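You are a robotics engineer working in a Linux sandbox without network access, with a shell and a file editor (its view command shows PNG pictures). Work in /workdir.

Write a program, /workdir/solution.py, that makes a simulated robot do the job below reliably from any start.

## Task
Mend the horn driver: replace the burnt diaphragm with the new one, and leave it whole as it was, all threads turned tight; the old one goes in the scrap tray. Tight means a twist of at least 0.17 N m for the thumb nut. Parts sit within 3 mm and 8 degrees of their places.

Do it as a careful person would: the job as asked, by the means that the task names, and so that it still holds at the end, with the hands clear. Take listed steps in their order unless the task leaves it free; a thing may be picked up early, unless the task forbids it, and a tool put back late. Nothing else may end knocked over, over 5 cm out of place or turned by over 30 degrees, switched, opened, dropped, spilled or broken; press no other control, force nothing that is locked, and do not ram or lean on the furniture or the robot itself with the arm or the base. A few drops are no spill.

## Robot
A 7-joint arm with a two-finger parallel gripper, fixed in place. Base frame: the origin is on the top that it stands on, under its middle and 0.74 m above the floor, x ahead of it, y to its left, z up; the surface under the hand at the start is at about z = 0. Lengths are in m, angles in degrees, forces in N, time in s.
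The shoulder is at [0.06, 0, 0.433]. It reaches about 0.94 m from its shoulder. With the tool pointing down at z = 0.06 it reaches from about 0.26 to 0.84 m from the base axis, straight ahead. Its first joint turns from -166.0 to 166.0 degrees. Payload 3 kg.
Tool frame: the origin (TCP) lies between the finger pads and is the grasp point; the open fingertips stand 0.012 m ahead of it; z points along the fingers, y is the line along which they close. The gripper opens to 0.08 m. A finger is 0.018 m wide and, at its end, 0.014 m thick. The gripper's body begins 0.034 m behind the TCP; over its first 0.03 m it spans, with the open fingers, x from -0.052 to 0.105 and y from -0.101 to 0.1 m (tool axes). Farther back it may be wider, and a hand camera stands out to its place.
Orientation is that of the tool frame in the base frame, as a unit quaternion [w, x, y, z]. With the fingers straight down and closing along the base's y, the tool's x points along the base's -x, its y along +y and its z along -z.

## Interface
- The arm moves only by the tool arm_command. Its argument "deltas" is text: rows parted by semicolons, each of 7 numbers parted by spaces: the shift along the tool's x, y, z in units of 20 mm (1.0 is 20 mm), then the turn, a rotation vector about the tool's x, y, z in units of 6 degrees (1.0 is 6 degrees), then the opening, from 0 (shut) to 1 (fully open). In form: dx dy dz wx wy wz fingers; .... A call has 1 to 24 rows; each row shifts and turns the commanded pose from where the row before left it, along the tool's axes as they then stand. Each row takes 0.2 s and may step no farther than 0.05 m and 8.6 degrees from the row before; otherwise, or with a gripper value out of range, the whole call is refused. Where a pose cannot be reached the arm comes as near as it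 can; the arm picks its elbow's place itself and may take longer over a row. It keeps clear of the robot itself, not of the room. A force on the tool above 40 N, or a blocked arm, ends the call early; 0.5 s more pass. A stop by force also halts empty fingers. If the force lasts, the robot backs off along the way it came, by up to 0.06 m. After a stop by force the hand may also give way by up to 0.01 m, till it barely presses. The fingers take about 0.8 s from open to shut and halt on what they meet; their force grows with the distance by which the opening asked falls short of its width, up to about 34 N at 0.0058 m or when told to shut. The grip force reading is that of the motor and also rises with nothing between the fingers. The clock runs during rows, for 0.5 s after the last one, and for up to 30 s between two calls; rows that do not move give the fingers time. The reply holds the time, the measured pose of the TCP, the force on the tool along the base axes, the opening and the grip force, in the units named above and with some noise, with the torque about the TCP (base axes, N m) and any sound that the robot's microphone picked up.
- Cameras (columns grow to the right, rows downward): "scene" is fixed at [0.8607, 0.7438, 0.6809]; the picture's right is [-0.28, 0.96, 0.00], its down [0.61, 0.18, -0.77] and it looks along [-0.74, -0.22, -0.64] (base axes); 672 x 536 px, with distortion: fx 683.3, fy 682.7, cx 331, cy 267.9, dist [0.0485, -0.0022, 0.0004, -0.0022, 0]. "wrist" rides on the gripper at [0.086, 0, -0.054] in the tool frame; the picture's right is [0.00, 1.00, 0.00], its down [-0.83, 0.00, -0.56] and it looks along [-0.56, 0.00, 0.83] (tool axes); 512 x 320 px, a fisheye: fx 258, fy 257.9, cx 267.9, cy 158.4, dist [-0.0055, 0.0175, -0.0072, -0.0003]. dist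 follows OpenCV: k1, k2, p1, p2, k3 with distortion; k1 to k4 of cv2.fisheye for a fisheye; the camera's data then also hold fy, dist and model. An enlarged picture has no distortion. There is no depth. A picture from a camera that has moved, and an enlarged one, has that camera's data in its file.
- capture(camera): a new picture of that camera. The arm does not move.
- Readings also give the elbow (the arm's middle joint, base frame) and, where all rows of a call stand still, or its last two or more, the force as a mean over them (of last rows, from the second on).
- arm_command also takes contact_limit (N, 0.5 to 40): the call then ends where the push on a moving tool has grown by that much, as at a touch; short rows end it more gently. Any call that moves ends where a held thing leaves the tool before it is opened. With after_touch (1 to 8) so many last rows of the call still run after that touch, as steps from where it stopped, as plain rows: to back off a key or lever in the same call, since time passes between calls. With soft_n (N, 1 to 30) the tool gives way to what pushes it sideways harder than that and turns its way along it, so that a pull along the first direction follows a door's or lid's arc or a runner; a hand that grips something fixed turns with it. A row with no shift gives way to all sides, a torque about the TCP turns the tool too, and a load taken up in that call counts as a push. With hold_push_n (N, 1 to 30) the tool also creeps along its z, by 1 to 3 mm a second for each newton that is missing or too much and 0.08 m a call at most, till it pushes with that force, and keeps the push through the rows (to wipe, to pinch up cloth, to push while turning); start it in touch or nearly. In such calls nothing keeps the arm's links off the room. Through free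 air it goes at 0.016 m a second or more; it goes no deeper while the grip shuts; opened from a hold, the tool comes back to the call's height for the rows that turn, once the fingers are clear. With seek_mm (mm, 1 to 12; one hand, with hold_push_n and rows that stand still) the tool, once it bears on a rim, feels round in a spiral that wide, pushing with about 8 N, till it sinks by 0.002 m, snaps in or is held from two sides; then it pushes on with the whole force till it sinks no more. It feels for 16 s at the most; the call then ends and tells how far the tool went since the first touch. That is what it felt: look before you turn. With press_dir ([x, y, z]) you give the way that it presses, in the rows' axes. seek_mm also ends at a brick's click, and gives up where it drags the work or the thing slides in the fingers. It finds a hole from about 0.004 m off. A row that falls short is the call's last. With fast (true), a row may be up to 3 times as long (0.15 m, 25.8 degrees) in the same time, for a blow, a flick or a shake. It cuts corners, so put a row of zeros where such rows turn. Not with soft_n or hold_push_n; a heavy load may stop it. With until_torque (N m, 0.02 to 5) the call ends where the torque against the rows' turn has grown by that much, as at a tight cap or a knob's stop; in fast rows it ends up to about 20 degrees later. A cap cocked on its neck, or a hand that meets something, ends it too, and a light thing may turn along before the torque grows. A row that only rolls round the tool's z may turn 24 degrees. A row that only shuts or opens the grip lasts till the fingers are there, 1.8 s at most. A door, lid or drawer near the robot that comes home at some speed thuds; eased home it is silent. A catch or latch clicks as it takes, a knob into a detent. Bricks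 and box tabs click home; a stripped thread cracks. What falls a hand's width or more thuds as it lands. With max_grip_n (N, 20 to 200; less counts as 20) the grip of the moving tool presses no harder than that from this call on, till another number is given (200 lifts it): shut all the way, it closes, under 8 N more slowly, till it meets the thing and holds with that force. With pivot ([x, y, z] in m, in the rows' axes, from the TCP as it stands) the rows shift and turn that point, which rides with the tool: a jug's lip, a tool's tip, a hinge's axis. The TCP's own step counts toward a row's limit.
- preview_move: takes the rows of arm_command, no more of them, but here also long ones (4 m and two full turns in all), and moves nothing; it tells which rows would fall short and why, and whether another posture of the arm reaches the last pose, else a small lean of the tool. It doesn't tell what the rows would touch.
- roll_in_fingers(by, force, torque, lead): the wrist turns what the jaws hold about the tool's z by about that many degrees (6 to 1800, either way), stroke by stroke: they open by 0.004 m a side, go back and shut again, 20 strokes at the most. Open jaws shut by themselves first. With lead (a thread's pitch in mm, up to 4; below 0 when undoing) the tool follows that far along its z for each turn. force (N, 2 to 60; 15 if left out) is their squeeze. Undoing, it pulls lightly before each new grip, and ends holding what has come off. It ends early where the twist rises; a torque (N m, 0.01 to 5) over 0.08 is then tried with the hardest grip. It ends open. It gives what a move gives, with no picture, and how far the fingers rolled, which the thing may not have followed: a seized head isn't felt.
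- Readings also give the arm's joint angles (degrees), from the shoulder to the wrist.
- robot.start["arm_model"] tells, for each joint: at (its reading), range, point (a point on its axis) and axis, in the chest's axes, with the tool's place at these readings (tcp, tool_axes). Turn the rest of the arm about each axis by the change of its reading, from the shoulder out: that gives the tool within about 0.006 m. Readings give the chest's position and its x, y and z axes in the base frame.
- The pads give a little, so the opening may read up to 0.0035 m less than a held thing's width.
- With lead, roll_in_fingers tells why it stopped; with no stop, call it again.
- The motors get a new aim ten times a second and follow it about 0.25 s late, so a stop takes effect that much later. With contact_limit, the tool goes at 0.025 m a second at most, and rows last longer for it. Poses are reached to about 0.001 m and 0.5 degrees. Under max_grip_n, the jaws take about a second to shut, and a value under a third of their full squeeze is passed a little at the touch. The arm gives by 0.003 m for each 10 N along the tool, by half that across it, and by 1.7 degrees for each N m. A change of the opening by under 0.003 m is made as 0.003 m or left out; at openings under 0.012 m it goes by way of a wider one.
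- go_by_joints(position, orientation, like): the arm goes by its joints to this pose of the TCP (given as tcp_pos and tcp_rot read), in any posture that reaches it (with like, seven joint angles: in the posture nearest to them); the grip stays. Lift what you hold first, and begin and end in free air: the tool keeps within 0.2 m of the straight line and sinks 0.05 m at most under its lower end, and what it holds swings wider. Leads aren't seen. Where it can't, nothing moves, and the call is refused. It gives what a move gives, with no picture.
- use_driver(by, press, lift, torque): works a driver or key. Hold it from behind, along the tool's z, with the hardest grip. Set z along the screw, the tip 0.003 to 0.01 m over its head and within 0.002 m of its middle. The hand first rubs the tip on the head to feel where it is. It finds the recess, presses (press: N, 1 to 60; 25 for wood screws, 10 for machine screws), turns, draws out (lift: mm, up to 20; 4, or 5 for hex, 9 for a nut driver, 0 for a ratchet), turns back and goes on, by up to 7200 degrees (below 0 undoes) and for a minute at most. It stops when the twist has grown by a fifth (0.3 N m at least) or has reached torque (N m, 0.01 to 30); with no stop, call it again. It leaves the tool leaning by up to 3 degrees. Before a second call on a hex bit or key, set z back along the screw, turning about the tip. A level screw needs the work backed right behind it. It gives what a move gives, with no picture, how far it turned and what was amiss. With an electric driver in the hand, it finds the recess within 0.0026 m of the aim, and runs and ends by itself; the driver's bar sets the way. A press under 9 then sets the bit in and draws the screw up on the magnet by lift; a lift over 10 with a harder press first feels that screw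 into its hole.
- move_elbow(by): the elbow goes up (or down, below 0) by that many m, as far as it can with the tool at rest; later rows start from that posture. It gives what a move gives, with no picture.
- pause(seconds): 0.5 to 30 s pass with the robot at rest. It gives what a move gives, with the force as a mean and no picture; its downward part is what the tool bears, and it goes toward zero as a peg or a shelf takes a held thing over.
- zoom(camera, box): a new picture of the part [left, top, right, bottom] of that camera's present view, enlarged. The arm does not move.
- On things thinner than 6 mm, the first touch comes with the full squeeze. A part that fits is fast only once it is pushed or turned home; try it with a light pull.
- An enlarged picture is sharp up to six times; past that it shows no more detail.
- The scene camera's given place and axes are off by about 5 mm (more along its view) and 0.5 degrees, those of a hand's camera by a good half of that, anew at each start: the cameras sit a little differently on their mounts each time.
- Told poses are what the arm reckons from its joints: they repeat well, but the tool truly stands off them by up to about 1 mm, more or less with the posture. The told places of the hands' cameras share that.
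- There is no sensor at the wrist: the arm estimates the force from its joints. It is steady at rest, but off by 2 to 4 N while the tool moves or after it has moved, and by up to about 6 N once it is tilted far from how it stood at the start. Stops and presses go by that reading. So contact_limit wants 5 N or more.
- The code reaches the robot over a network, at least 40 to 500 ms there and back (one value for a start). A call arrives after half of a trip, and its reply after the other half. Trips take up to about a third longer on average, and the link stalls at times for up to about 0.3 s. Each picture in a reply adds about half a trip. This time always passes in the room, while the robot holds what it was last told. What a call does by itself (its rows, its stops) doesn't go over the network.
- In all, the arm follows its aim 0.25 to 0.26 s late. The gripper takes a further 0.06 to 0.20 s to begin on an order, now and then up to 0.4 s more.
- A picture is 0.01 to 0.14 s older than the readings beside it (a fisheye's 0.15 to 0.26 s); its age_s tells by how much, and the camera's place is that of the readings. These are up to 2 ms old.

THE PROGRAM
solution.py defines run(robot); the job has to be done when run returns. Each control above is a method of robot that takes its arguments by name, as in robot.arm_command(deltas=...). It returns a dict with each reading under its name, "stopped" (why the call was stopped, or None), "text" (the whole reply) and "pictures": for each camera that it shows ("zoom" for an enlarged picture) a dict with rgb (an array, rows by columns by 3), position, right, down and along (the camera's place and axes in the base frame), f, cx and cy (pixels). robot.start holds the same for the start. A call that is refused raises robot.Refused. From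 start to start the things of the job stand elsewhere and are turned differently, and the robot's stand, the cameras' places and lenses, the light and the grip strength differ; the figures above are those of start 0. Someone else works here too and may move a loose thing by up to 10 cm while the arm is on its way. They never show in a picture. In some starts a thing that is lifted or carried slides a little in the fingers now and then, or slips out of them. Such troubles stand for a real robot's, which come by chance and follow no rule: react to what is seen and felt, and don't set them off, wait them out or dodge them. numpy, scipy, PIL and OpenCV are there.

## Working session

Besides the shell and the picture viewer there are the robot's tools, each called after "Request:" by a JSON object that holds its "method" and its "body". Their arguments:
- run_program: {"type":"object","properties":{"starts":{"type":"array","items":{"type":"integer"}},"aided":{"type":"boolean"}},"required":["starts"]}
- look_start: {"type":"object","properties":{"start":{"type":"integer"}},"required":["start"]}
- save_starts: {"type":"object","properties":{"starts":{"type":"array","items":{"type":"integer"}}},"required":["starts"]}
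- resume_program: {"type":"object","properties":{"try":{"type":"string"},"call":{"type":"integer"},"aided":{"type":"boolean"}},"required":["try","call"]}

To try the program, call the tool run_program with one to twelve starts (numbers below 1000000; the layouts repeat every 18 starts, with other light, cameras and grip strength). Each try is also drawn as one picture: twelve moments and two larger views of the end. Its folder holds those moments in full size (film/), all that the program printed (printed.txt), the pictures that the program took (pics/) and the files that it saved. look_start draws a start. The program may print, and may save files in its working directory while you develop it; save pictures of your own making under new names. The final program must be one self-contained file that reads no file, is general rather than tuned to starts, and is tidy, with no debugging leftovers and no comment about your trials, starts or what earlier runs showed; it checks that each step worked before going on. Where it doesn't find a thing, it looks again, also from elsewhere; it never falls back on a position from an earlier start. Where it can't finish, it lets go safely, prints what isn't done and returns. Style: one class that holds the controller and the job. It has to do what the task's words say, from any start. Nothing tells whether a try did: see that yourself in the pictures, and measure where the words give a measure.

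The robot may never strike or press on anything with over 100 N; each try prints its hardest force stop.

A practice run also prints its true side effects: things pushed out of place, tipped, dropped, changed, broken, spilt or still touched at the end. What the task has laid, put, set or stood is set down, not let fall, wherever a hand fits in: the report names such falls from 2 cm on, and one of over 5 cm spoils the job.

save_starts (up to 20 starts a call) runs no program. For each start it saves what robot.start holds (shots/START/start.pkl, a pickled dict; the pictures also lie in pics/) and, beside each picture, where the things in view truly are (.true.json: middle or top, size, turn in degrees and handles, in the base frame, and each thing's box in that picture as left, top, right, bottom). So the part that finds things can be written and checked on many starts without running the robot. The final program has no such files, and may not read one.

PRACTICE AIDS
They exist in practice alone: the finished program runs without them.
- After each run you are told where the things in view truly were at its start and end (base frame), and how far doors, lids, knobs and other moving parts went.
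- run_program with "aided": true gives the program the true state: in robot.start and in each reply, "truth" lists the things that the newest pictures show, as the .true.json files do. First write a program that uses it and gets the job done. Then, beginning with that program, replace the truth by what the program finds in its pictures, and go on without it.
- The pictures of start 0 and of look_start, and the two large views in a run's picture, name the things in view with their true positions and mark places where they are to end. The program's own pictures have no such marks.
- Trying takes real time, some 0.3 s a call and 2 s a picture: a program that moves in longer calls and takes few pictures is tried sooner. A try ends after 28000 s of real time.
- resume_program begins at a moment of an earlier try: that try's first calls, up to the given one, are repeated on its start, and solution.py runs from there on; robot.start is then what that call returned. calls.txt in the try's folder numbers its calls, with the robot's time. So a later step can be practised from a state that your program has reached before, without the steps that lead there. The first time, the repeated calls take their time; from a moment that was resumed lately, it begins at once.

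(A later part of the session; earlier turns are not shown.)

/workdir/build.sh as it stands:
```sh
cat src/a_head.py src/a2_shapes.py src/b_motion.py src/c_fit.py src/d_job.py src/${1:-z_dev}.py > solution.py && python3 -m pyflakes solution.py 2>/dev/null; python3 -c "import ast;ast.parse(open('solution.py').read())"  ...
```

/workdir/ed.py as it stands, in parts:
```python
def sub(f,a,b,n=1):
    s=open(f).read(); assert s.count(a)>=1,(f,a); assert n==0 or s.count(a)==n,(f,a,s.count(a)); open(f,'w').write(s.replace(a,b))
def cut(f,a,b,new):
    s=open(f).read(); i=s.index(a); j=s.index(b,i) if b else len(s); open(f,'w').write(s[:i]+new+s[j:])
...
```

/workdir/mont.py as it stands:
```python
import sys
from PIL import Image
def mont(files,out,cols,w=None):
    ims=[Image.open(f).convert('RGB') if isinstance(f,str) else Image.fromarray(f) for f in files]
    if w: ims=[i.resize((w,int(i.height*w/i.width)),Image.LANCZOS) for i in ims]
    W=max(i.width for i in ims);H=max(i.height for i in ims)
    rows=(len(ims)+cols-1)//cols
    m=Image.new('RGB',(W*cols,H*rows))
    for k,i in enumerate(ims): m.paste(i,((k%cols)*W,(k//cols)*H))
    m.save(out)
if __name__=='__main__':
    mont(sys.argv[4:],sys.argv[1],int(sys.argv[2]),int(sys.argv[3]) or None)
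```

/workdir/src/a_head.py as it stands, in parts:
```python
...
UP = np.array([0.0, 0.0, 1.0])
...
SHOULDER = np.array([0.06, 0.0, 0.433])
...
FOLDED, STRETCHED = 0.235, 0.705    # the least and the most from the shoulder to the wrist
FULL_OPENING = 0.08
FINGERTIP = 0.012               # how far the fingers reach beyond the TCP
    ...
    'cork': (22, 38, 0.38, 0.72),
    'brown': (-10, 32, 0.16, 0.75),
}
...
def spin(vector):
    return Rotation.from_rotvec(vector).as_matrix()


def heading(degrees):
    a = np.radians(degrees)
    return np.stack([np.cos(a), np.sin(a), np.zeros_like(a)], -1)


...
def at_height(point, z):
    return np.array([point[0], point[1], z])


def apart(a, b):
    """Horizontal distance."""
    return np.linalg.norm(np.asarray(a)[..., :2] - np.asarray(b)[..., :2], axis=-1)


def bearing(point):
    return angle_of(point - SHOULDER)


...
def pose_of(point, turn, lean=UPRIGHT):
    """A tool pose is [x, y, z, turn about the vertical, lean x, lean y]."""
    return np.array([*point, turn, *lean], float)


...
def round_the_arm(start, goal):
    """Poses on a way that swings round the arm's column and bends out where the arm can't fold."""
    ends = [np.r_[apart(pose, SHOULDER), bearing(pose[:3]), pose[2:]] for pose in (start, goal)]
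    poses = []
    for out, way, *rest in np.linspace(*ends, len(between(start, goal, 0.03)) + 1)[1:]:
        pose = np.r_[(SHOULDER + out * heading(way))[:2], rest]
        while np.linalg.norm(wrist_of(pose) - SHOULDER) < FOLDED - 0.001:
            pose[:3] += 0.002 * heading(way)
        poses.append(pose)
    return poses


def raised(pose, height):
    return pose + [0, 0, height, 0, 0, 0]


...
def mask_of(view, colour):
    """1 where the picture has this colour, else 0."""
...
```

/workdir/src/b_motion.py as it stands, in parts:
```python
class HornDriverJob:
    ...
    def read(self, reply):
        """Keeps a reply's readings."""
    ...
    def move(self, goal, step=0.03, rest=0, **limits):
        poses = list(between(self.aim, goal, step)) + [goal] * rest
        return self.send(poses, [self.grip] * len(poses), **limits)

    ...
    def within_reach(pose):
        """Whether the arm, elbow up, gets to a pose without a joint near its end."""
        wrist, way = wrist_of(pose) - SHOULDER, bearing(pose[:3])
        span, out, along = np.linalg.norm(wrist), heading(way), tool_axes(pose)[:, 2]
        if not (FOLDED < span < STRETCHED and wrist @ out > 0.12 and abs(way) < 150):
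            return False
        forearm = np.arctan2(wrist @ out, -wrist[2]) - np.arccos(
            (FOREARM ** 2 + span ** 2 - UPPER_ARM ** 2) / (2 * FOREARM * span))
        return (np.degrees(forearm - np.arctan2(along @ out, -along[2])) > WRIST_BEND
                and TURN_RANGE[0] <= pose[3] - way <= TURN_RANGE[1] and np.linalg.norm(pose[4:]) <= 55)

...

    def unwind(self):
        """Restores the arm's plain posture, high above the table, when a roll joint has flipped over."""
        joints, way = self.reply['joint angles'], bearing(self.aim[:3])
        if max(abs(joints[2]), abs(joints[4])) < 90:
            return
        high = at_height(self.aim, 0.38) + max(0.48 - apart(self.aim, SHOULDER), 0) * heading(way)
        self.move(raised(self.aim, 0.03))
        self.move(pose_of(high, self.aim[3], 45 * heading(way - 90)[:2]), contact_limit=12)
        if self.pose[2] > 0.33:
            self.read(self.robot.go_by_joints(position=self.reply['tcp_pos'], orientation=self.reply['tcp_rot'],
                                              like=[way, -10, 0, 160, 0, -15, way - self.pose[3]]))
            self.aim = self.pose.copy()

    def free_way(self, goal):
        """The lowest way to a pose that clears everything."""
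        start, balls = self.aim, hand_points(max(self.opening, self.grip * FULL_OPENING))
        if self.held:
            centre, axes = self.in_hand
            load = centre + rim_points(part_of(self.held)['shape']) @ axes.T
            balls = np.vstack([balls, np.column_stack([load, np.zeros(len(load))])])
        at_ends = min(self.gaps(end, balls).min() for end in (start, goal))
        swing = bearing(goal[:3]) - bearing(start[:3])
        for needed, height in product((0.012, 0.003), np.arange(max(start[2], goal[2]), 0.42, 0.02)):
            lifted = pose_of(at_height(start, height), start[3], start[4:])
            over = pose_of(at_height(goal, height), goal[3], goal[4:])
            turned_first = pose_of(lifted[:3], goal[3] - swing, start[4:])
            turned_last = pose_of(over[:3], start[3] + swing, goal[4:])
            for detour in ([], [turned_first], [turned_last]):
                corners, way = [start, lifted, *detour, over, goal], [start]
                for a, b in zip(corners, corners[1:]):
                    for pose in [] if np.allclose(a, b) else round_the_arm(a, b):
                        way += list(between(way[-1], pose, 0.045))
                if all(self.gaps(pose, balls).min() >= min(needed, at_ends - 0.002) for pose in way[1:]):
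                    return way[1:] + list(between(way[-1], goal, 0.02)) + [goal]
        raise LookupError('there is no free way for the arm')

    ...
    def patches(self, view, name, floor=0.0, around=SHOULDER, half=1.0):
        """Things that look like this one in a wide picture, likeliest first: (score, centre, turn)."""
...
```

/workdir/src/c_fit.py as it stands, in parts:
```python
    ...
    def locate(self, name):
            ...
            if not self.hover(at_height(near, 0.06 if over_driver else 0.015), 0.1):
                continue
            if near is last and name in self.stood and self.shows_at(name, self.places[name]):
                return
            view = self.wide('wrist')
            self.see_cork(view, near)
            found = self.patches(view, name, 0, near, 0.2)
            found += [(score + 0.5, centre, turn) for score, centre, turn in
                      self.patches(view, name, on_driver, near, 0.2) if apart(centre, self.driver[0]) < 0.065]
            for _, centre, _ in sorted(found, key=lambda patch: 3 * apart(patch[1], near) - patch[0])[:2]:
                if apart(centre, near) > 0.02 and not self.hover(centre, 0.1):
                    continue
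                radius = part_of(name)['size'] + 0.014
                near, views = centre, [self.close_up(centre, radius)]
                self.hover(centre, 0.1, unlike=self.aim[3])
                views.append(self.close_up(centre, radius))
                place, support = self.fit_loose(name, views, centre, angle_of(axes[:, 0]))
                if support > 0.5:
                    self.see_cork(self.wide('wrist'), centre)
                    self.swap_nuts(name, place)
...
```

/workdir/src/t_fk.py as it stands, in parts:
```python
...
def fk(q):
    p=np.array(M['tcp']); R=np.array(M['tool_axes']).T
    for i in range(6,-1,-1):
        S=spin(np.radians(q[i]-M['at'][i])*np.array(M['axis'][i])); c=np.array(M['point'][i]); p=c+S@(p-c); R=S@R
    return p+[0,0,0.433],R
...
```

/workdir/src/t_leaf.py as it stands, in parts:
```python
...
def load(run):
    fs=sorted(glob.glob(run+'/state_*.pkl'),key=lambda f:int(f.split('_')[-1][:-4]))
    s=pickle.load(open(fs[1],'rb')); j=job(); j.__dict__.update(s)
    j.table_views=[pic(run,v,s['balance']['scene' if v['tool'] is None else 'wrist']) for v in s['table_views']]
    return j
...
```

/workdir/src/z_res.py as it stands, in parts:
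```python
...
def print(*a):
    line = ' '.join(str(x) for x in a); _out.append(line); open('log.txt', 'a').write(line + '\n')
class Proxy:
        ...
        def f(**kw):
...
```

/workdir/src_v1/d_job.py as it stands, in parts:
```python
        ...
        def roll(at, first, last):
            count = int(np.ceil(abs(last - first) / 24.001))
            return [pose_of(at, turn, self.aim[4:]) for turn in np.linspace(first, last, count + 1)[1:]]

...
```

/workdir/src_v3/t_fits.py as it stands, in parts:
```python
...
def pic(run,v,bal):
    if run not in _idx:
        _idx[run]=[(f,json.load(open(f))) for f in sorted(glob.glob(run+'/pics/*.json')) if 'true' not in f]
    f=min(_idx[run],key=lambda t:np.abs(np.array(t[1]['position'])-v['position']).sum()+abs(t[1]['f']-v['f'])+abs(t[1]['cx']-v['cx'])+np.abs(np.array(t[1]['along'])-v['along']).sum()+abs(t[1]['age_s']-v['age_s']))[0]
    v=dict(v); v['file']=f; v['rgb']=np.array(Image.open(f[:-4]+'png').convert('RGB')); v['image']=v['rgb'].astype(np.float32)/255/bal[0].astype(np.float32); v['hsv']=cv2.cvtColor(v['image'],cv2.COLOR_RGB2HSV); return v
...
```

```bash
cd /workdir && cat src/z_dev.py src/z_final.py mkres.py ed.py; cat src/t_fk.py src/t_m.py src/t_fits.py
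```

```text
import pickle, time, traceback, functools
np.set_printoptions(suppress=True, linewidth=200, precision=2)
_out = []
_print = print
def print(*a):
    line = ' '.join(str(x) for x in a); _out.append(line); open('log.txt', 'a').write(line + '\n')
class Proxy:
    def __init__(s, r): s.r = r; s.n = 0; s.truth = r.start.get('truth', []); s.start = r.start; s.Refused = r.Refused; s.t = 0; s.j = None
    def __getattr__(s, k):
        def f(**kw):
            s.n += 1; rep = getattr(s.r, k)(**kw)
            if rep.get('truth'): s.truth = rep['truth']
            s.t = rep.get('time_s', s.t)
            if 'joint angles' in rep: open('joints.txt', 'a').write('%d %s %s %s %s %s\n' % (s.n, k, rep['joint angles'], rep['tcp_pos'], rep.get('elbow'), rep.get('force')))
            if k == 'move_elbow': print('   elbow', s.j, '->', rep['joint angles'], rep.get('stopped'))
            s.j = rep.get('joint angles', s.j)
            for key in rep:
                if 'sound' in key or 'heard' in key: print('   sound', s.n, rep[key])
            if rep.get('stopped') and 'as much as was' not in rep['stopped']: print('   !', s.n, k, str(rep['stopped'])[:70], 'F', rep.get('force'))
            for key in rep:
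                if 'out of reach' in key: print('   !', s.n, k, str(rep[key])[:100])
            if k == 'preview_move' and str(rep.get('would fall short')) not in ('None', 'none', 'no'): print('   preview', str(rep.get('would fall short'))[:130])
            if k == 'roll_in_fingers': print('   rolled', rep.get('fingers rolled'))
            return rep
        return f
TN = {'cover': 'driver cover', 'new': 'new diaphragm', 'burnt': 'burnt diaphragm', 'nut': 'thumb nut', 'magnet': 'driver magnet'}
class Dev(HornDriverJob):
    saved = []
    def tr(s, kind, c):
        T = [t for t in s.robot.truth if t['name'] == TN[kind]]
        if not T: return ''
        t = min(T, key=lambda t: np.linalg.norm(np.array(t['centre']) - c))
        return 'true %s yaw %s tilt %s' % ((np.array(t['centre']) * 1000).round(), t['yaw'], t['tilt'])
    def view(s, picture, camera):
        v = super().view(picture, camera); v['n'] = s.robot.n; return v
    def strip(s, views): return [{k: x for k, x in v.items() if not (isinstance(x, np.ndarray) and x.size > 100)} for v in views]
    def fit(s, shape, place, views, *a, **k):
        r = super().fit(shape, place, views, *a, **k); s.sup = r[1]; s.lastfit = (shape, r[0], s.strip(views), s.balance['wrist']); return r
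    def keep(s, tag, extra=None):
        s.saved.append((tag, s.robot.n, *s.lastfit, s.sup, extra)); pickle.dump(s.saved, open('fits.pkl', 'wb'))
    def say(s, *a): print('[%d %ds]' % (s.robot.n, s.robot.t), *a)
    def pl(s, p): return '%s yaw %.1f tilt %.1f' % ((p[0] * 1000).round(1), angle_of(p[1][:, 0]), tilt_of(p[1]))
    def fit_driver(s, views, near=None, calibrate=False):
        ok = super().fit_driver(views, near, calibrate); p = s.lastfit[1]; s.keep('driver', (set(s.fitted), s.pins))
        s.say('driver', s.pl(p), 'sup %.2f' % s.sup, 'pins', s.pins, s.tr('magnet', p[0]))
        if calibrate: print('   mount', s.mount_shift * 1000, Rotation.from_matrix(s.mount_turn).as_rotvec(degrees=True))
        return ok
    def best_fit(s, shape, *a, **k):
        r = super().best_fit(shape, *a, **k); s.sup = r[0][1]; s.lastfit = (s.lastfit[0], r[0][0], *s.lastfit[2:]); return r
    def fit_loose(s, name, views, centre, turn):
        kind = kind_of(name); p, sup = super().fit_loose(name, views, centre, turn); s.sup = sup; s.lastfit = (PARTS[kind]['shape'], p, *s.lastfit[2:]); s.keep('loose ' + kind, (centre, turn))
        s.say('loose', kind, s.pl(p), 'sup %.2f' % sup, s.tr(kind, p[0])); return p, sup
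    def measure_held(s, **k):
        before = s.held_place(s.pose)
        try: super().measure_held(**k)
        finally:
            if s.held:
                s.keep('held ' + kind_of(s.held), (before, s.pose.copy())); c, A = s.in_hand; B = FINGERS_DOWN @ A
                s.say('held', s.held, (c * 1000).round(1), 'lean', lean_of(B[:, 2]).round(1), 'yaw %.1f' % angle_of(B[:, 0]), 'sup %.2f' % s.sup, 'open', s.opening)
    def shows_at(s, name, place):
        r = super().shows_at(name, place); s.keep('shows ' + kind_of(name)); s.say('shows', name, s.pl(s.lastfit[1]), 'sup %.2f' % s.sup, s.tr(kind_of(name), place[0])); return r
    def rel(s, p): return '%s turn-az %.0f lean %s' % ((p[:3] * 1000).round(1), p[3] - bearing(p[:3]), p[4:].round(1))
    def plan_grasp(s, name):
        p = super().plan_grasp(name); s.say('grasp', name, s.rel(p), 'gap %.1f' % (1000 * s.gaps(p, hand_points(PARTS[kind_of(name)]['width'] + 0.01), name).min())); return p
    def take(s, name, place):
        super().take(name, place); s.say('take', name, 'precheck %.2f' % s.sup, 'open', s.opening, 'grip', s.reply['grip_force'], 'F', s.reply['force'])
    def lower(s, goal, entry=0.0):
        r = super().lower(goal, entry); s.say('lower', s.held, s.rel(goal), 'above %.1f' % (r * 1000), 'miss', ((s.pose - goal)[[0, 1, 3]] * [1000, 1000, 1]).round(1)); return r
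    def stroke(s, *a, **k):
        r = super().stroke(*a, **k); open('log.txt', 'a').write('(%.1f %.0f %.2f%s)' % ((s.aim[2] - s.pose[2]) * 1000, s.reply['force'][2], s.reply['wrist_torque'][2], '')); return r
    def unwind(s):
        j = s.reply['joint angles']; super().unwind()
        if j != s.reply['joint angles']: s.say('UNWIND', j, '->', s.reply['joint angles'], s.rel(s.pose))
    def find_leaflet(s, views, near):
        super().find_leaflet(views, near); b = s.bodies.get('leaflet')
        if b is not None:
            b = b[0]; k = np.linalg.norm(b[0, :2]); n = b[0, :2] / k; b = (1000 * (n * (b[0, 3] / k - 0.0965) + b[1, :2] * (b[1, 3] - 0.21))).round(), round(angle_of(n))
        s.say('leaflet', b, [(t['centre'], t['yaw']) for t in s.robot.truth if 'leaflet' in t['name']])
    def stud_offset(s, name):
        r = super().stud_offset(name); s.keep('stud'); s.say('stud', (r * 1000).round(1), 'sup %.2f' % s.sup); return r
    def thread_takes(s):
        r = super().thread_takes(); s.say('takes', r, 'lag %.1f' % (1000 * (s.aim[2] - s.pose[2])), s.reply['force']); return r
    def attempt(s, step, *a):
        state = {k: v for k, v in s.__dict__.items() if k not in ('robot', 'lastfit', 'reply', 'lens', 'table_views')}
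        state['table_views'] = s.strip(s.table_views); pickle.dump(state, open('state_%d.pkl' % s.robot.n, 'wb'))
        s.say('== step', step.__name__, *a); return super().attempt(step, *a)
    def see_tray(s, view, least):
        r = super().see_tray(view, least); s.say('tray', r, s.tray and ((s.tray[0] * 1000).round(), round(s.tray[1]))); return r

def run(robot):
    job = Dev(Proxy(robot))
    try: job.run()
    except Exception: print(traceback.format_exc())
    _print('\n'.join(l[:150] for l in _out if 'again' in l or 'mended' in l or 'Stopped' in l or 'Trace' in l)[-900:])


def run(robot):
    HornDriverJob(robot).run()
import sys
run,n,body=sys.argv[1:4]
s=open('src/z_dev.py').read().split('def run(robot):')[0]
s+='''
def run(robot):
    import glob, json
    from PIL import Image
    P = Proxy(robot); rep = P.capture(camera='wrist'); P.start = dict(P.pause(seconds=0.5), pictures=rep['pictures'])
    job = Dev(P); st = pickle.load(open('/workdir/runs/%s/state_%s.pkl', 'rb')); aim = job.pose.copy()
    job.__dict__.update(st); job.read(P.start); job.aim = aim
    idx = [(f, json.load(open(f))) for f in sorted(glob.glob('/workdir/runs/%s/pics/*.json')) if 'true' not in f]
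    for v in job.table_views:
        f = min(idx, key=lambda t: np.abs(np.array(t[1]['position']) - v['position']).sum() + abs(t[1]['f'] - v['f']) + np.abs(np.array(t[1]['along']) - v['along']).sum() + abs(t[1]['age_s'] - v['age_s']))[0]
        v['rgb'] = np.array(Image.open(f[:-4] + 'png').convert('RGB')); v['image'] = v['rgb'].astype(np.float32) / 255 / st['balance']['scene' if v['tool'] is None else 'wrist'][0].astype(np.float32); v['hsv'] = cv2.cvtColor(v['image'], cv2.COLOR_RGB2HSV)
    job.sup = 0
    try:
%s
    except Exception: print(traceback.format_exc())
    _print('\\n'.join(l[:170] for l in _out if 'elbow' not in l)[-3500:])
''' % (run,n,run,'\n'.join('        '+l for l in body.split(';;')))
open('src/z_res.py','w').write(s)
def sub(f,a,b,n=1):
    s=open(f).read(); assert s.count(a)>=1,(f,a); assert n==0 or s.count(a)==n,(f,a,s.count(a)); open(f,'w').write(s.replace(a,b))
def cut(f,a,b,new):
    s=open(f).read(); i=s.index(a); j=s.index(b,i) if b else len(s); open(f,'w').write(s[:i]+new+s[j:])
A='src/a_head.py';B='src/b_motion.py';C='src/c_fit.py';D='src/d_job.py';Z='src/z_dev.py'
exec(open('src/t_fits.py').read().split("if __name__")[0])
from scipy.optimize import least_squares
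M=pickle.load(open('shots/0/start.pkl','rb'))['arm_model']
def fk(q):
    p=np.array(M['tcp']); R=np.array(M['tool_axes']).T
    for i in range(6,-1,-1):
        S=spin(np.radians(q[i]-M['at'][i])*np.array(M['axis'][i])); c=np.array(M['point'][i]); p=c+S@(p-c); R=S@R
    return p+[0,0,0.433],R
def ik(pose,like):
    T=tool_axes(pose)
    def f(q):
        p,R=fk(q); return np.r_[(p-pose[:3])*1000,Rotation.from_matrix(R@T.T).as_rotvec(degrees=True)*3,(q-like)*0.01]
    return least_squares(f,like).x
if __name__=='__main__':
    q0=np.array([19.2,-10.2,32.8,142.0,126.5,-4.6,-55.2]); p0,R0=fk(q0); print(p0,R0[:,2])
    way=bearing(p0)
    for lean in (0,25,45):
      for z in (0.38,0.3):
        for turn in (0,-60):
          pose=pose_of(at_height(p0,z),way+turn,lean*heading(way-90)[:2]); q1=ik(pose,np.array([way,10,0,110,0,60,-turn*1.0]))
          P=np.array([fk(q)[0] for q in np.linspace(q0,q1,30)])
          print(lean,z,turn,q1.round(),'minz',P[:,2].min().round(3),'maxz',P[:,2].max().round(3),'dev',apart(P,p0).max().round(3))
exec(open('src/t_fits.py').read().split("if __name__")[0])
ims=[]
for run,ns in (('029_start4',(213,282)),('029_start16',(260,)),('029_start17',(271,)),('029_start3',(205,)),('029_start14',range(200,225)),('029_start15',range(190,215))):
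    for f in fits('runs/'+run,lambda t,n,e:n in ns and 'burnt' in t and 'held' not in t):
        v=f['views'][0]; m=mask_of(v,'brown'); print(run,f['n'],f['tag'],v['file'])
        ims+=[cv2.resize(v['rgb'],(320,320)),cv2.resize((v['rgb']*0.4+np.array([0,150,0])*m[...,None]).astype(np.uint8),(320,320))]
mont(ims,'v/a.png',6)
import sys,pickle,glob,json,time; sys.path.append(".")
exec(open('solution.py').read().split('import pickle, time')[0])
from mont import mont
from PIL import Image
np.set_printoptions(suppress=True, linewidth=200, precision=2)
_idx={}
def pic(run,v,bal):
    if run not in _idx:
        _idx[run]=[(f,json.load(open(f))) for f in sorted(glob.glob(run+'/pics/*.json')) if 'true' not in f]
    f=min(_idx[run],key=lambda t:np.abs(np.array(t[1]['position'])-v['position']).sum()+abs(t[1]['f']-v['f'])+abs(t[1]['cx']-v['cx'])+np.abs(np.array(t[1]['along'])-v['along']).sum()+abs(t[1]['age_s']-v['age_s']))[0]
    v=dict(v); v['file']=f; v['rgb']=np.array(Image.open(f[:-4]+'png').convert('RGB')); v['image']=v['rgb'].astype(np.float32)/255/bal[0].astype(np.float32); v['hsv']=cv2.cvtColor(v['image'],cv2.COLOR_RGB2HSV); return v
def fits(run,want=None):
    for tag,n,shape,place,views,bal,sup,extra in pickle.load(open(run+'/fits.pkl','rb')):
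        if want is None or want(tag,n,extra): yield dict(run=run,tag=tag,n=n,shape=shape,place=place,views=[pic(run,v,bal) for v in views],sup=sup,extra=extra)
def draw(v,shape,place,scale=2,reach=0.0007):
    c,A=place; P,M,pc,b=outlines(shape,A.T@(v['eye']-c)); P=c+P@A.T; M=M@A.T; d,w=find_edges(v,v['image'],P,M,reach)
    im=cv2.resize(v['rgb'],None,fx=scale,fy=scale,interpolation=cv2.INTER_CUBIC)
    for u,dd,ww in zip(project(v,P),d,w):
        cv2.circle(im,tuple(((u+0.5)*scale-0.5).round().astype(int).tolist()),1,(0,255,0) if ww>0.15 and abs(dd)<0.6*reach else (255,0,255),-1)
    return im
def job():
    j=HornDriverJob.__new__(HornDriverJob); j.bodies={}; j.places={}; return j
if __name__=='__main__':
    ims=[]
    for a in sys.argv[3:]:
        run,ns=a.split(':'); ns=[int(x) for x in ns.split(',')]
        for f in fits('runs/'+run,lambda t,n,e:n in ns):
            for v in f['views']: ims.append(draw(v,f['shape'],f['place'])); print(f['tag'],f['n'],v['file'],v['rgb'].shape)
    w=int(sys.argv[2]); ims=[cv2.resize(i,(w,int(i.shape[0]*w/i.shape[1])),interpolation=cv2.INTER_AREA) for i in ims]
    mont(ims,'v/a.png',int(sys.argv[1]))
```

```bash
cd /workdir && cp -r src src_v4 && cat > e1.py <<'EOF'
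from ed import *
cut(B, "    def unwind(self):", "    def free_way(self, goal):", '''    def pose_at_joints(self, joints):
        """The TCP's place and the tool's axes at these joint angles."""
        model = self.robot.start['arm_model']
        point, axes = np.array(model['tcp']), np.transpose(model['tool_axes'])
        for index in reversed(range(len(joints))):
            turn = spin(np.radians(joints[index] - model['at'][index]) * np.array(model['axis'][index]))
            point, axes = model['point'][index] + turn @ (point - model['point'][index]), turn @ axes
        return point + SHOULDER[2] * UP, axes

    def unwind(self):
        """Restores the arm's plain posture, high above the table, when a roll joint has flipped over."""
        way = bearing(self.aim[:3])
        if np.abs(self.reply['joint angles'])[[2, 4]].max() < 90:
            return
        high = at_height(self.aim, 0.38) + max(0.48 - apart(self.aim, SHOULDER), 0) * heading(way)
        self.move(raised(self.aim, 0.03))
        self.move(pose_of(high, self.aim[3], 45 * heading(way - 90)[:2]), contact_limit=12)
        if self.pose[2] < 0.33:
            return
        start, plain = np.array(self.reply['joint angles']), np.array([way, *PLAIN_POSTURE])
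        for joints in np.linspace(start, plain, int(np.abs(plain - start).max() / 40) + 2)[1:]:
            point, axes = self.pose_at_joints(joints)
            orientation = np.roll(Rotation.from_matrix(axes).as_quat(), 1)
            self.read(self.robot.go_by_joints(position=point.tolist(), orientation=orientation.tolist(),
                                              like=joints.tolist()))
            self.aim = self.pose.copy()

''')
sub(A, "FULL_OPENING = 0.08", "PLAIN_POSTURE = (-8.0, 0.0, 136.0, 0.0, 52.0, 0.0)     # joints two to seven, elbow up\nFULL_OPENING = 0.08")
sub(A, "'brown': (-10, 32, 0.16, 0.75)", "'brown': (5, 28, 0.1, 1.0)")
EOF
python3 e1.py && sh build.sh && python3 - <<'EOF'
import pickle, numpy as np
M=pickle.load(open('/workdir/shots/0/start.pkl','rb'))['arm_model']; print(M)
exec(open('/workdir/src/t_fk.py').read().split("if __name__=='__main__'")[0])
for q0 in ([19.2,-10.2,32.8,142.0,126.5,-4.6,-55.2],):
    q0=np.array(q0); way=bearing(fk(q0)[0]); q1=np.array([way,-8,0,136,0,52,0])
    for q in np.linspace(q0,q1,9): p,R=fk(q); print(q.round(), p.round(3), R[:,2].round(2))
EOF
python3 src/t_m.py
```

```text
1530 solution.py
{'at': [111.78, 8.07, -17.05, 137.37, 4.16, 34.93, 91.51], 'range': [[-164.0, 164.0], [-99.0, 99.0], [-164.0, 164.0], [6.0, 174.0], [-164.0, 164.0], [-33.0, 179.0], [-209.0, 119.0]], 'point': [[0.06, 0.0, 0.0], [0.06, 0.0, 0.0], [0.0435, 0.0412, 0.3129], [0.037, 0.1227, 0.3018], [0.0235, 0.41, 0.0344], [0.0235, 0.41, 0.0344], [0.0211, 0.4981, -0.0725]], 'axis': [[0.0, 0.0, 1.0], [-0.9286, -0.3711, 0.0], [-0.0521, 0.1303, 0.9901], [-0.9955, -0.0852, -0.0411], [-0.0152, 0.5732, -0.8193], [-0.9997, -0.0259, 0.0005], [-0.0005, 0.001, -1.0]], 'slides': [False, False, False, False, False, False, False], 'tcp': [0.0211, 0.4982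, -0.1725], 'tool_axes': [[-1.0, 0.0005, 0.0005], [0.0006, 1.0, 0.001], [-0.0005, 0.001, -1.0]]}
[ 19. -10.  33. 142. 126.  -5. -55.] [0.42 0.31 0.38] [ 0.53  0.46 -0.71]
[ 22. -10.  29. 141. 111.   2. -48.] [0.44 0.34 0.4 ] [ 0.49  0.56 -0.66]
[ 25. -10.  25. 140.  95.  10. -41.] [0.45 0.37 0.42] [ 0.4   0.64 -0.66]
[ 27.  -9.  20. 140.  79.  17. -34.] [0.45 0.39 0.43] [ 0.29  0.67 -0.68]
[ 30.  -9.  16. 139.  63.  24. -28.] [0.44 0.4  0.43] [ 0.17  0.65 -0.75]
[ 33.  -9.  12. 138.  47.  31. -21.] [0.43 0.4  0.42] [ 0.07  0.56 -0.83]
[ 35.  -9.   8. 138.  32.  38. -14.] [0.42 0.38 0.4 ] [-0.    0.42 -0.91]
[ 38.  -8.   4. 137.  16.  45.  -7.] [0.42 0.35 0.39] [-0.03  0.22 -0.97]
[ 41.  -8.   0. 136.   0.  52.   0.] [0.42 0.31 0.38] [ 0.  0. -1.]
029_start4 213 shows burnt runs/029_start4/pics/255_zoom.json
029_start4 282 loose burnt runs/029_start4/pics/325_zoom.json
029_start16 260 shows burnt runs/029_start16/pics/301_zoom.json
029_start17 271 shows burnt runs/029_start17/pics/312_zoom.json
029_start3 205 shows burnt runs/029_start3/pics/243_zoom.json
029_start14 219 shows burnt runs/029_start14/pics/259_zoom.json
029_start15 200 shows burnt runs/029_start15/pics/237_zoom.json
029_start15 206 shows burnt runs/029_start15/pics/243_zoom.json
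```

View /workdir/v/a.png

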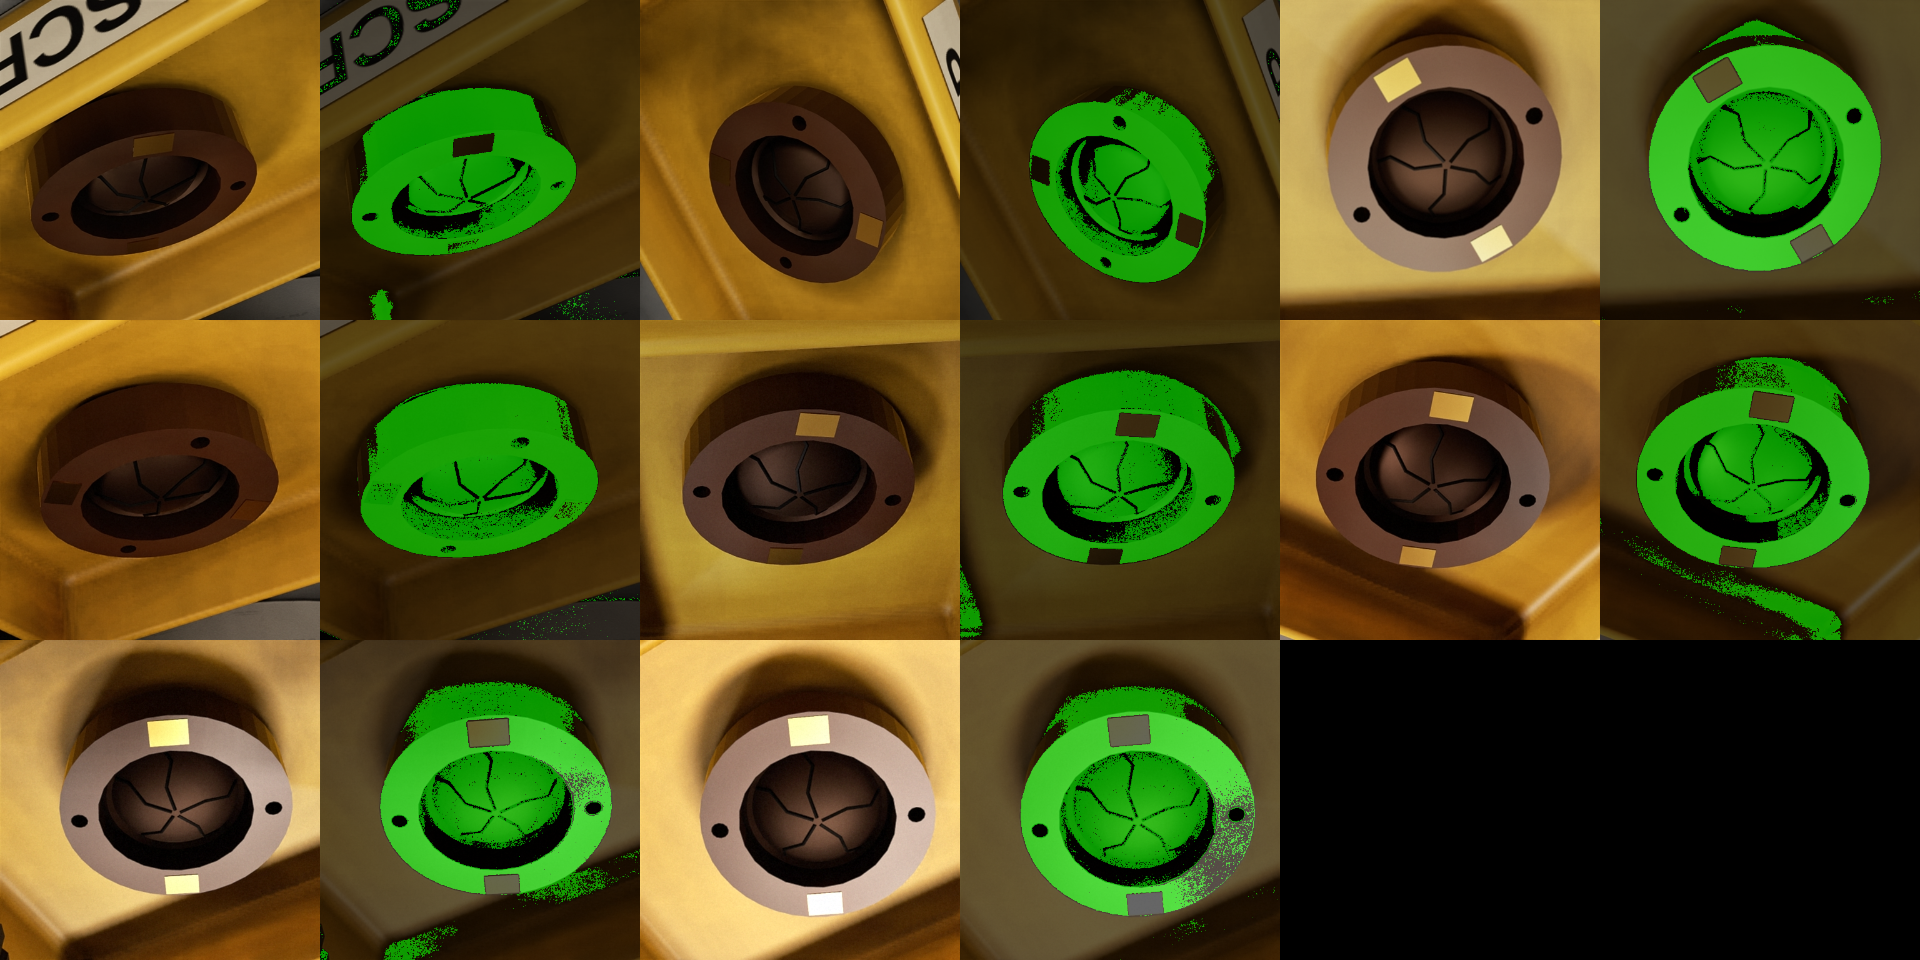

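```bash
cd /workdir && cat > src/t_m3.py <<'EOF'
exec(open('src/t_fits.py').read().split("if __name__")[0])
ims=[]
for run in sorted(glob.glob('runs/029_start*')):
    st=pickle.load(open(sorted(glob.glob(run+'/state_*.pkl'),key=lambda f:int(f.split('_')[-1][:-4]))[1],'rb'))
    for v in (st['table_views'][0], st['table_views'][2], st['table_views'][-1]):
        bal=st['balance']['scene' if v['tool'] is None else 'wrist']
        v=pic(run,v,bal); m=mask_of(v,'brown')
        ims.append(cv2.resize((v['rgb']*0.6+np.array([0,100,0])*m[...,None]).astype(np.uint8),(320,230)))
mont(ims,'v/a.png',6)
EOF
python3 src/t_m3.py
```

```text
(no output)
```

View /workdir/v/a.png

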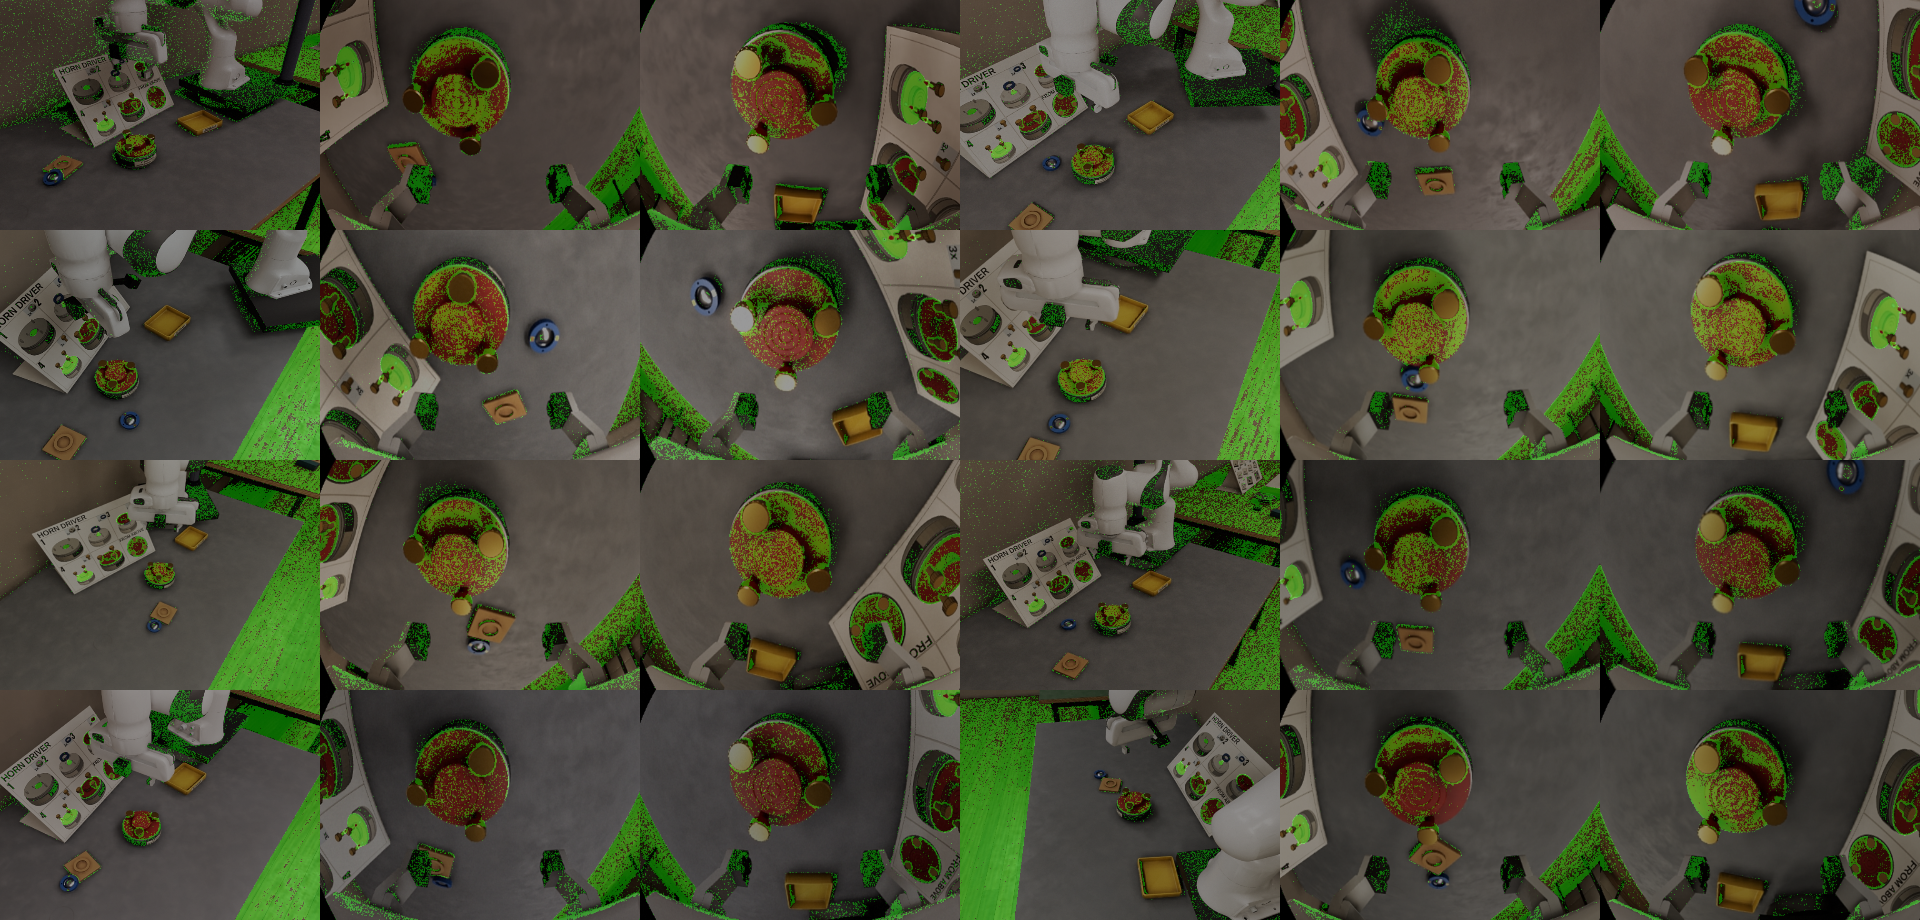

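```bash
cd /workdir && cat > e2.py <<'EOF'
from ed import *
sub(A, "'brown': (5, 28, 0.1, 1.0)", "'brown': (9, 28, 0.1, 1.0)")
sub(A, '''def raised(pose, height):''', '''def least_span(pose):
    """How near the wrist may come to the shoulder; high up, the arm folds less well."""
    return FOLDED + 0.4 * np.clip(pose[2] - 0.12, 0, 0.2)


def raised(pose, height):''')
sub(A, "< FOLDED - 0.001:", "< least_span(pose) - 0.001:")
sub(B, "if not (FOLDED < span < STRETCHED", "if not (least_span(pose) < span < STRETCHED")
sub(C, '''self.patches(view, name, on_driver, near, 0.2) if apart(centre, self.driver[0]) < 0.065]
''', '''self.patches(view, name, on_driver, near, 0.2) if apart(centre, self.driver[0]) < 0.065]
            if near is last and last[2] < 0.04:
                found.append((0.2, last, 0))
''')
EOF
python3 e2.py && python3 mkres.py 029_start10 213 "job.held='new'; job.grip=0; job.in_hand=(np.array([.0009,0,.0071]), FINGERS_DOWN@about_z(-29.8)); job.bodies.pop('new',None); job.fitted=set();;job.say(job.reply['joint angles']);;job.unwind();;job.say(job.reply['joint angles'], job.reply['opening']);;job.measure_held();;g=job.plan_seating('new'); job.say(job.rel(g));;job.see_driver(g[3]);;job.say(job.reply['joint angles'])" && sh build.sh z_res && grep -v elbow runs/029_start10/log.txt | cut -c1-170 | sed -n '/^\[213/,/^\[300/p' | head -50
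```

```text
1555 solution.py
[213 439s] shows burnt [249.5  97.4  12.5] yaw -125.9 tilt 0.0 sup 0.82 true [250.  97.  11.] yaw 137.0 tilt 0
[213 439s] == step put_on new
[222 450s] loose new [788.5  62.4  14.7] yaw -3.6 tilt 21.9 sup 0.98 true [789.  62.  13.] yaw 176.0 tilt 22
[224 450s] grasp new [789.4  62.6  22.6] turn-az 23 lean [-1.4  7. ] gap 8.1
[234 469s] take new precheck 0.97 open 0.0507 grip 43.4 F [0.1, 0.4, -0.6]
[237 473s] held new [0.6 0.3 6.8] lean [-0.  15.5] yaw -31.1 sup 0.99 open 0.0507
the new sits askew in the fingers; trying again
[247 489s] lower new [358.  258.6  15.3] turn-az -60 lean [ -5.1 -14.6] above 0.4 miss [0.1 0.9 0.4]
[250 493s] shows new [360.2 258.9   8.5] yaw -48.9 tilt 0.0 sup 1.00 true [360. 259.   7.] yaw 131.0 tilt 0
[253 495s] shows new [360.4 259.2   8.5] yaw -48.9 tilt 0.0 sup 0.98 true [360. 259.   7.] yaw 131.0 tilt 0
[254 495s] grasp new [360.4 259.2  16.5] turn-az -60 lean [ 0. -0.] gap 22.5
[264 509s] take new precheck 0.99 open 0.0507 grip 43.7 F [-1.0, -0.1, 0.6]
[267 513s] held new [0.9 0.  7.1] lean [-0.  -0.1] yaw -29.8 sup 0.92 open 0.0507
   preview row 3 (row 3: joint 5, 6 at its end (1 is at the shoulder); short by 0.013 m and 1.0 degrees; another posture of the arm reaches t
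   preview row 5, 6, 7 (row 5: joint 6, 7 at its end (1 is at the shoulder); short by 0.027 m and 18.0 degrees; another posture of the arm re
this hold on the new does not suit its seat; trying again
[274 521s] lower new [360.1 258.1  15.6] turn-az -60 lean [0.  0.1] above 0.6 miss [-0.1  0.2 -0. ]
[277 525s] shows new [359.8 258.4   8.5] yaw -49.0 tilt 0.0 sup 0.98 true [360. 258.   7.] yaw 131.0 tilt 0
[280 527s] shows new [359.9 258.4   8.5] yaw -48.9 tilt 0.0 sup 0.99 true [360. 258.   7.] yaw 131.0 tilt 0
[281 527s] grasp new [359.9 258.4  16.5] turn-az -60 lean [ 0. -0.] gap 22.5
[287 537s] take new precheck 1.00 open 0.0507 grip 43.9 F [-0.6, -0.5, -0.2]
[290 541s] held new [0.8 0.3 7.5] lean [ 0. -0.] yaw -29.8 sup 0.96 open 0.0507
   preview row 3 (row 3: joint 5, 6 at its end (1 is at the shoulder); short by 0.013 m and 1.0 degrees; another posture of the arm reaches t
   preview row 5, 6, 7 (row 5: joint 6, 7 at its end (1 is at the shoulder); short by 0.029 m and 19.0 degrees; another posture of the arm re
this hold on the new does not suit its seat; trying again
[297 549s] lower new [359.8 257.9  16. ] turn-az -60 lean [-0.  0.] above -0.0 miss [0.2 0.7 0.1]
[300 552s] shows new [359.7 258.8   8.5] yaw -48.9 tilt 0.0 sup 0.98 true [360. 258.   7.] yaw 131.0 tilt 0
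```

Request:
{"method": "resume_program", "body": {"try": "029_start10", "call": 267, "aided": true}}

```text
start 10: the program ran to its end; ended at 529 s after 4 calls; force stops 0; side effects: hd new is still touched; picture: runs/035_start10/film.png
truly, at the start (base frame, m): new diaphragm middle [0.789, 0.062, 0.013], turned 176.0 degrees; driver cover middle [0.55, 0.119, 0.063], turned 180.0 degrees; thumb nut middle [0.55, 0.074, 0.073], turned 180.0 degrees; thumb nut middle [0.59, 0.143, 0.073], turned 180.0 degrees; thumb nut middle [0.51, 0.143, 0.073], turned 180.0 degrees; scrap top [0.25, 0.1, 0.004], turned 176.0 degrees; driver leaflet middle [0.434, -0.144, 0.133], turned -170.0 degrees; driver magnet middle [0.55, 0.12, 0.033], turned 180.0 degrees; scrap tray middle [0.25, 0.1, 0.014], turned 176.0 degrees; cork rest middle [0.745, 0.023, 0.009], turned -157.0 degrees
truly, at the end (base frame, m): new diaphragm middle [0.428, 0.319, 0.374], turned 131.0 degrees; driver cover middle [0.586, 0.321, 0.011], turned -179.0 degrees; thumb nut middle [0.4, 0.175, 0.016], turned 49.0 degrees; thumb nut middle [0.686, 0.205, 0.016], turned 25.0 degrees; thumb nut middle [0.471, 0.258, 0.016], turned 17.0 degrees; burnt diaphragm middle [0.25, 0.097, 0.011], turned 137.0 degrees; scrap top [0.25, 0.1, 0.004], turned 176.0 degrees; driver magnet middle [0.55, 0.12, 0.033], turned -180.0 degrees
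[2 514s] [24.7, 48.1, 25.4, 122.4, 122.5, -22.2, -63.1]
Traceback (most recent call last):
  File "solution.py", line 1548, in run
    job.unwind()
    ~~~~~~~~~~^^
  File "solution.py", line 1515, in unwind
    j = s.reply['j
```

```bash
cd /workdir && cat runs/035_start10/log.txt | tail -20; cat runs/035_start10/joints.txt; tail -5 runs/035_start10/calls.txt | cut -c1-400
```

```text
[2 514s] [24.7, 48.1, 25.4, 122.4, 122.5, -22.2, -63.1]
Traceback (most recent call last):
  File "solution.py", line 1548, in run
    job.unwind()
    ~~~~~~~~~~^^
  File "solution.py", line 1515, in unwind
    j = s.reply['joint angles']; super().unwind()
                                 ~~~~~~~~~~~~~~^^
  File "solution.py", line 541, in unwind
    point, axes = self.pose_at_joints(joints)
                  ~~~~~~~~~~~~~~~~~~~^^^^^^^^
  File "solution.py", line 522, in pose_at_joints
    model = self.robot.start['arm_model']
            ~~~~~~~~~~~~~~~~^^^^^^^^^^^^^
KeyError: 'arm_model'

2 pause [24.7, 48.1, 25.4, 122.4, 122.5, -22.2, -63.1] [0.36, 0.2587, 0.0431] [0.304, 0.1509, 0.5889] [1.2, -0.5, -0.9]
3 arm_command [20.0, 44.9, 30.4, 124.0, 124.5, -25.6, -65.8] [0.3596, 0.2594, 0.0735] [0.3029, 0.133, 0.607] [0.5, 0.6, 1.3]
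4 arm_command [19.1, -10.2, 32.9, 141.9, 126.8, -4.7, -55.2] [0.4231, 0.315, 0.3807] [0.0569, 0.046, 0.7561] [-0.2, 0.1, -0.6]
267 513.3 s zoom
268 513.4 s capture
269 514.6 s pause
270 515.5 s arm_command
271 528.9 s arm_command
```

```bash
cd /workdir && python3 - <<'EOF'
from ed import *
sub('mkres.py',"pictures=rep['pictures'])","pictures=rep['pictures'], arm_model=pickle.load(open('/workdir/shots/0/start.pkl', 'rb'))['arm_model'])")
EOF
python3 mkres.py 029_start10 213 "job.held='new'; job.grip=0; job.in_hand=(np.array([.0009,0,.0071]), FINGERS_DOWN@about_z(-29.8)); job.bodies.pop('new',None); job.fitted=set();;job.say(job.reply['joint angles']);;job.unwind();;job.say(job.reply['joint angles'], job.reply['opening']);;job.measure_held();;g=job.plan_seating('new'); job.say(job.rel(g));;job.see_driver(g[3]);;job.say(job.reply['joint angles'])" && sh build.sh z_res
```

```text
1555 solution.py
```

Request:
{"method": "resume_program", "body": {"try": "029_start10", "call": 267, "aided": true}}

```text
start 10: the program ran to its end; ended at 541 s after 13 calls; force stops 0; side effects: hd new is still touched; picture: runs/036_start10/film.png
truly, at the start (base frame, m): new diaphragm middle [0.789, 0.062, 0.013], turned 176.0 degrees; driver cover middle [0.55, 0.119, 0.063], turned 180.0 degrees; thumb nut middle [0.55, 0.074, 0.073], turned 180.0 degrees; thumb nut middle [0.59, 0.143, 0.073], turned 180.0 degrees; thumb nut middle [0.51, 0.143, 0.073], turned 180.0 degrees; scrap top [0.25, 0.1, 0.004], turned 176.0 degrees; driver leaflet middle [0.434, -0.144, 0.133], turned -170.0 degrees; driver magnet middle [0.55, 0.12, 0.033], turned 180.0 degrees; scrap tray middle [0.25, 0.1, 0.014], turned 176.0 degrees; cork rest middle [0.745, 0.023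, 0.009], turned -157.0 degrees
truly, at the end (base frame, m): new diaphragm middle [0.549, 0.12, 0.131], turned 119.0 degrees; driver cover middle [0.586, 0.321, 0.011], turned -179.0 degrees; thumb nut middle [0.4, 0.175, 0.016], turned 49.0 degrees; thumb nut middle [0.686, 0.205, 0.016], turned 25.0 degrees; thumb nut middle [0.471, 0.258, 0.016], turned 17.0 degrees; burnt diaphragm middle [0.25, 0.097, 0.011], turned 137.0 degrees; scrap top [0.25, 0.1, 0.004], turned 176.0 degrees; driver magnet middle [0.55, 0.12, 0.033], turned -180.0 degrees; cork rest middle [0.745, 0.023, 0.009], turned -157.0 degrees; driver leaflet middle [0.434, -0.144, 0.133], turned -170.0 degrees; scrap tray middle [0.25, 0.1, 0.014], turned 176.0 degrees
[2 514s] [24.7, 48.1, 25.4, 122.4, 122.5, -22.2, -63.1]
[8 535s] UNWIND [24.7, 48.1, 25.4, 122.4, 122.5, -22.2, -63.1] -> [37.3, -8.0, 3.4, 135.9, 0.8, 52.1, -0.7] [423.2 312.8 379.2] turn-az 0 lean [0.1 0. ]
[8 535s] [37.3, -8.0, 3.4, 135.9, 0.8, 52.1, -0.7] 0.0507
[9 535s] held new [0.6 0.3 7. ] lean [0. 0.] yaw -29.8 sup 0.97 open 0.0507
[10 535s] [549.7 119.7  64.7] turn-az -44 lean [0. 0.]
[13 541s] driver [549.2 119.9   0. ] yaw -59.8 tilt 0.0 sup 0.88 pins 60 true [550. 120.  33.] yaw -180.0 tilt 0
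[13 541s] [21.4, 25.8, -6.3, 135.2, 8.4, 19.1, 38.7]
```

```bash
cd /workdir && python3 mkres.py 029_start2 519 "job.grip=job.opening/FULL_OPENING;;job.attempt(job.tighten,'third nut')" && sh build.sh z_res
```

```text
1549 solution.py
```

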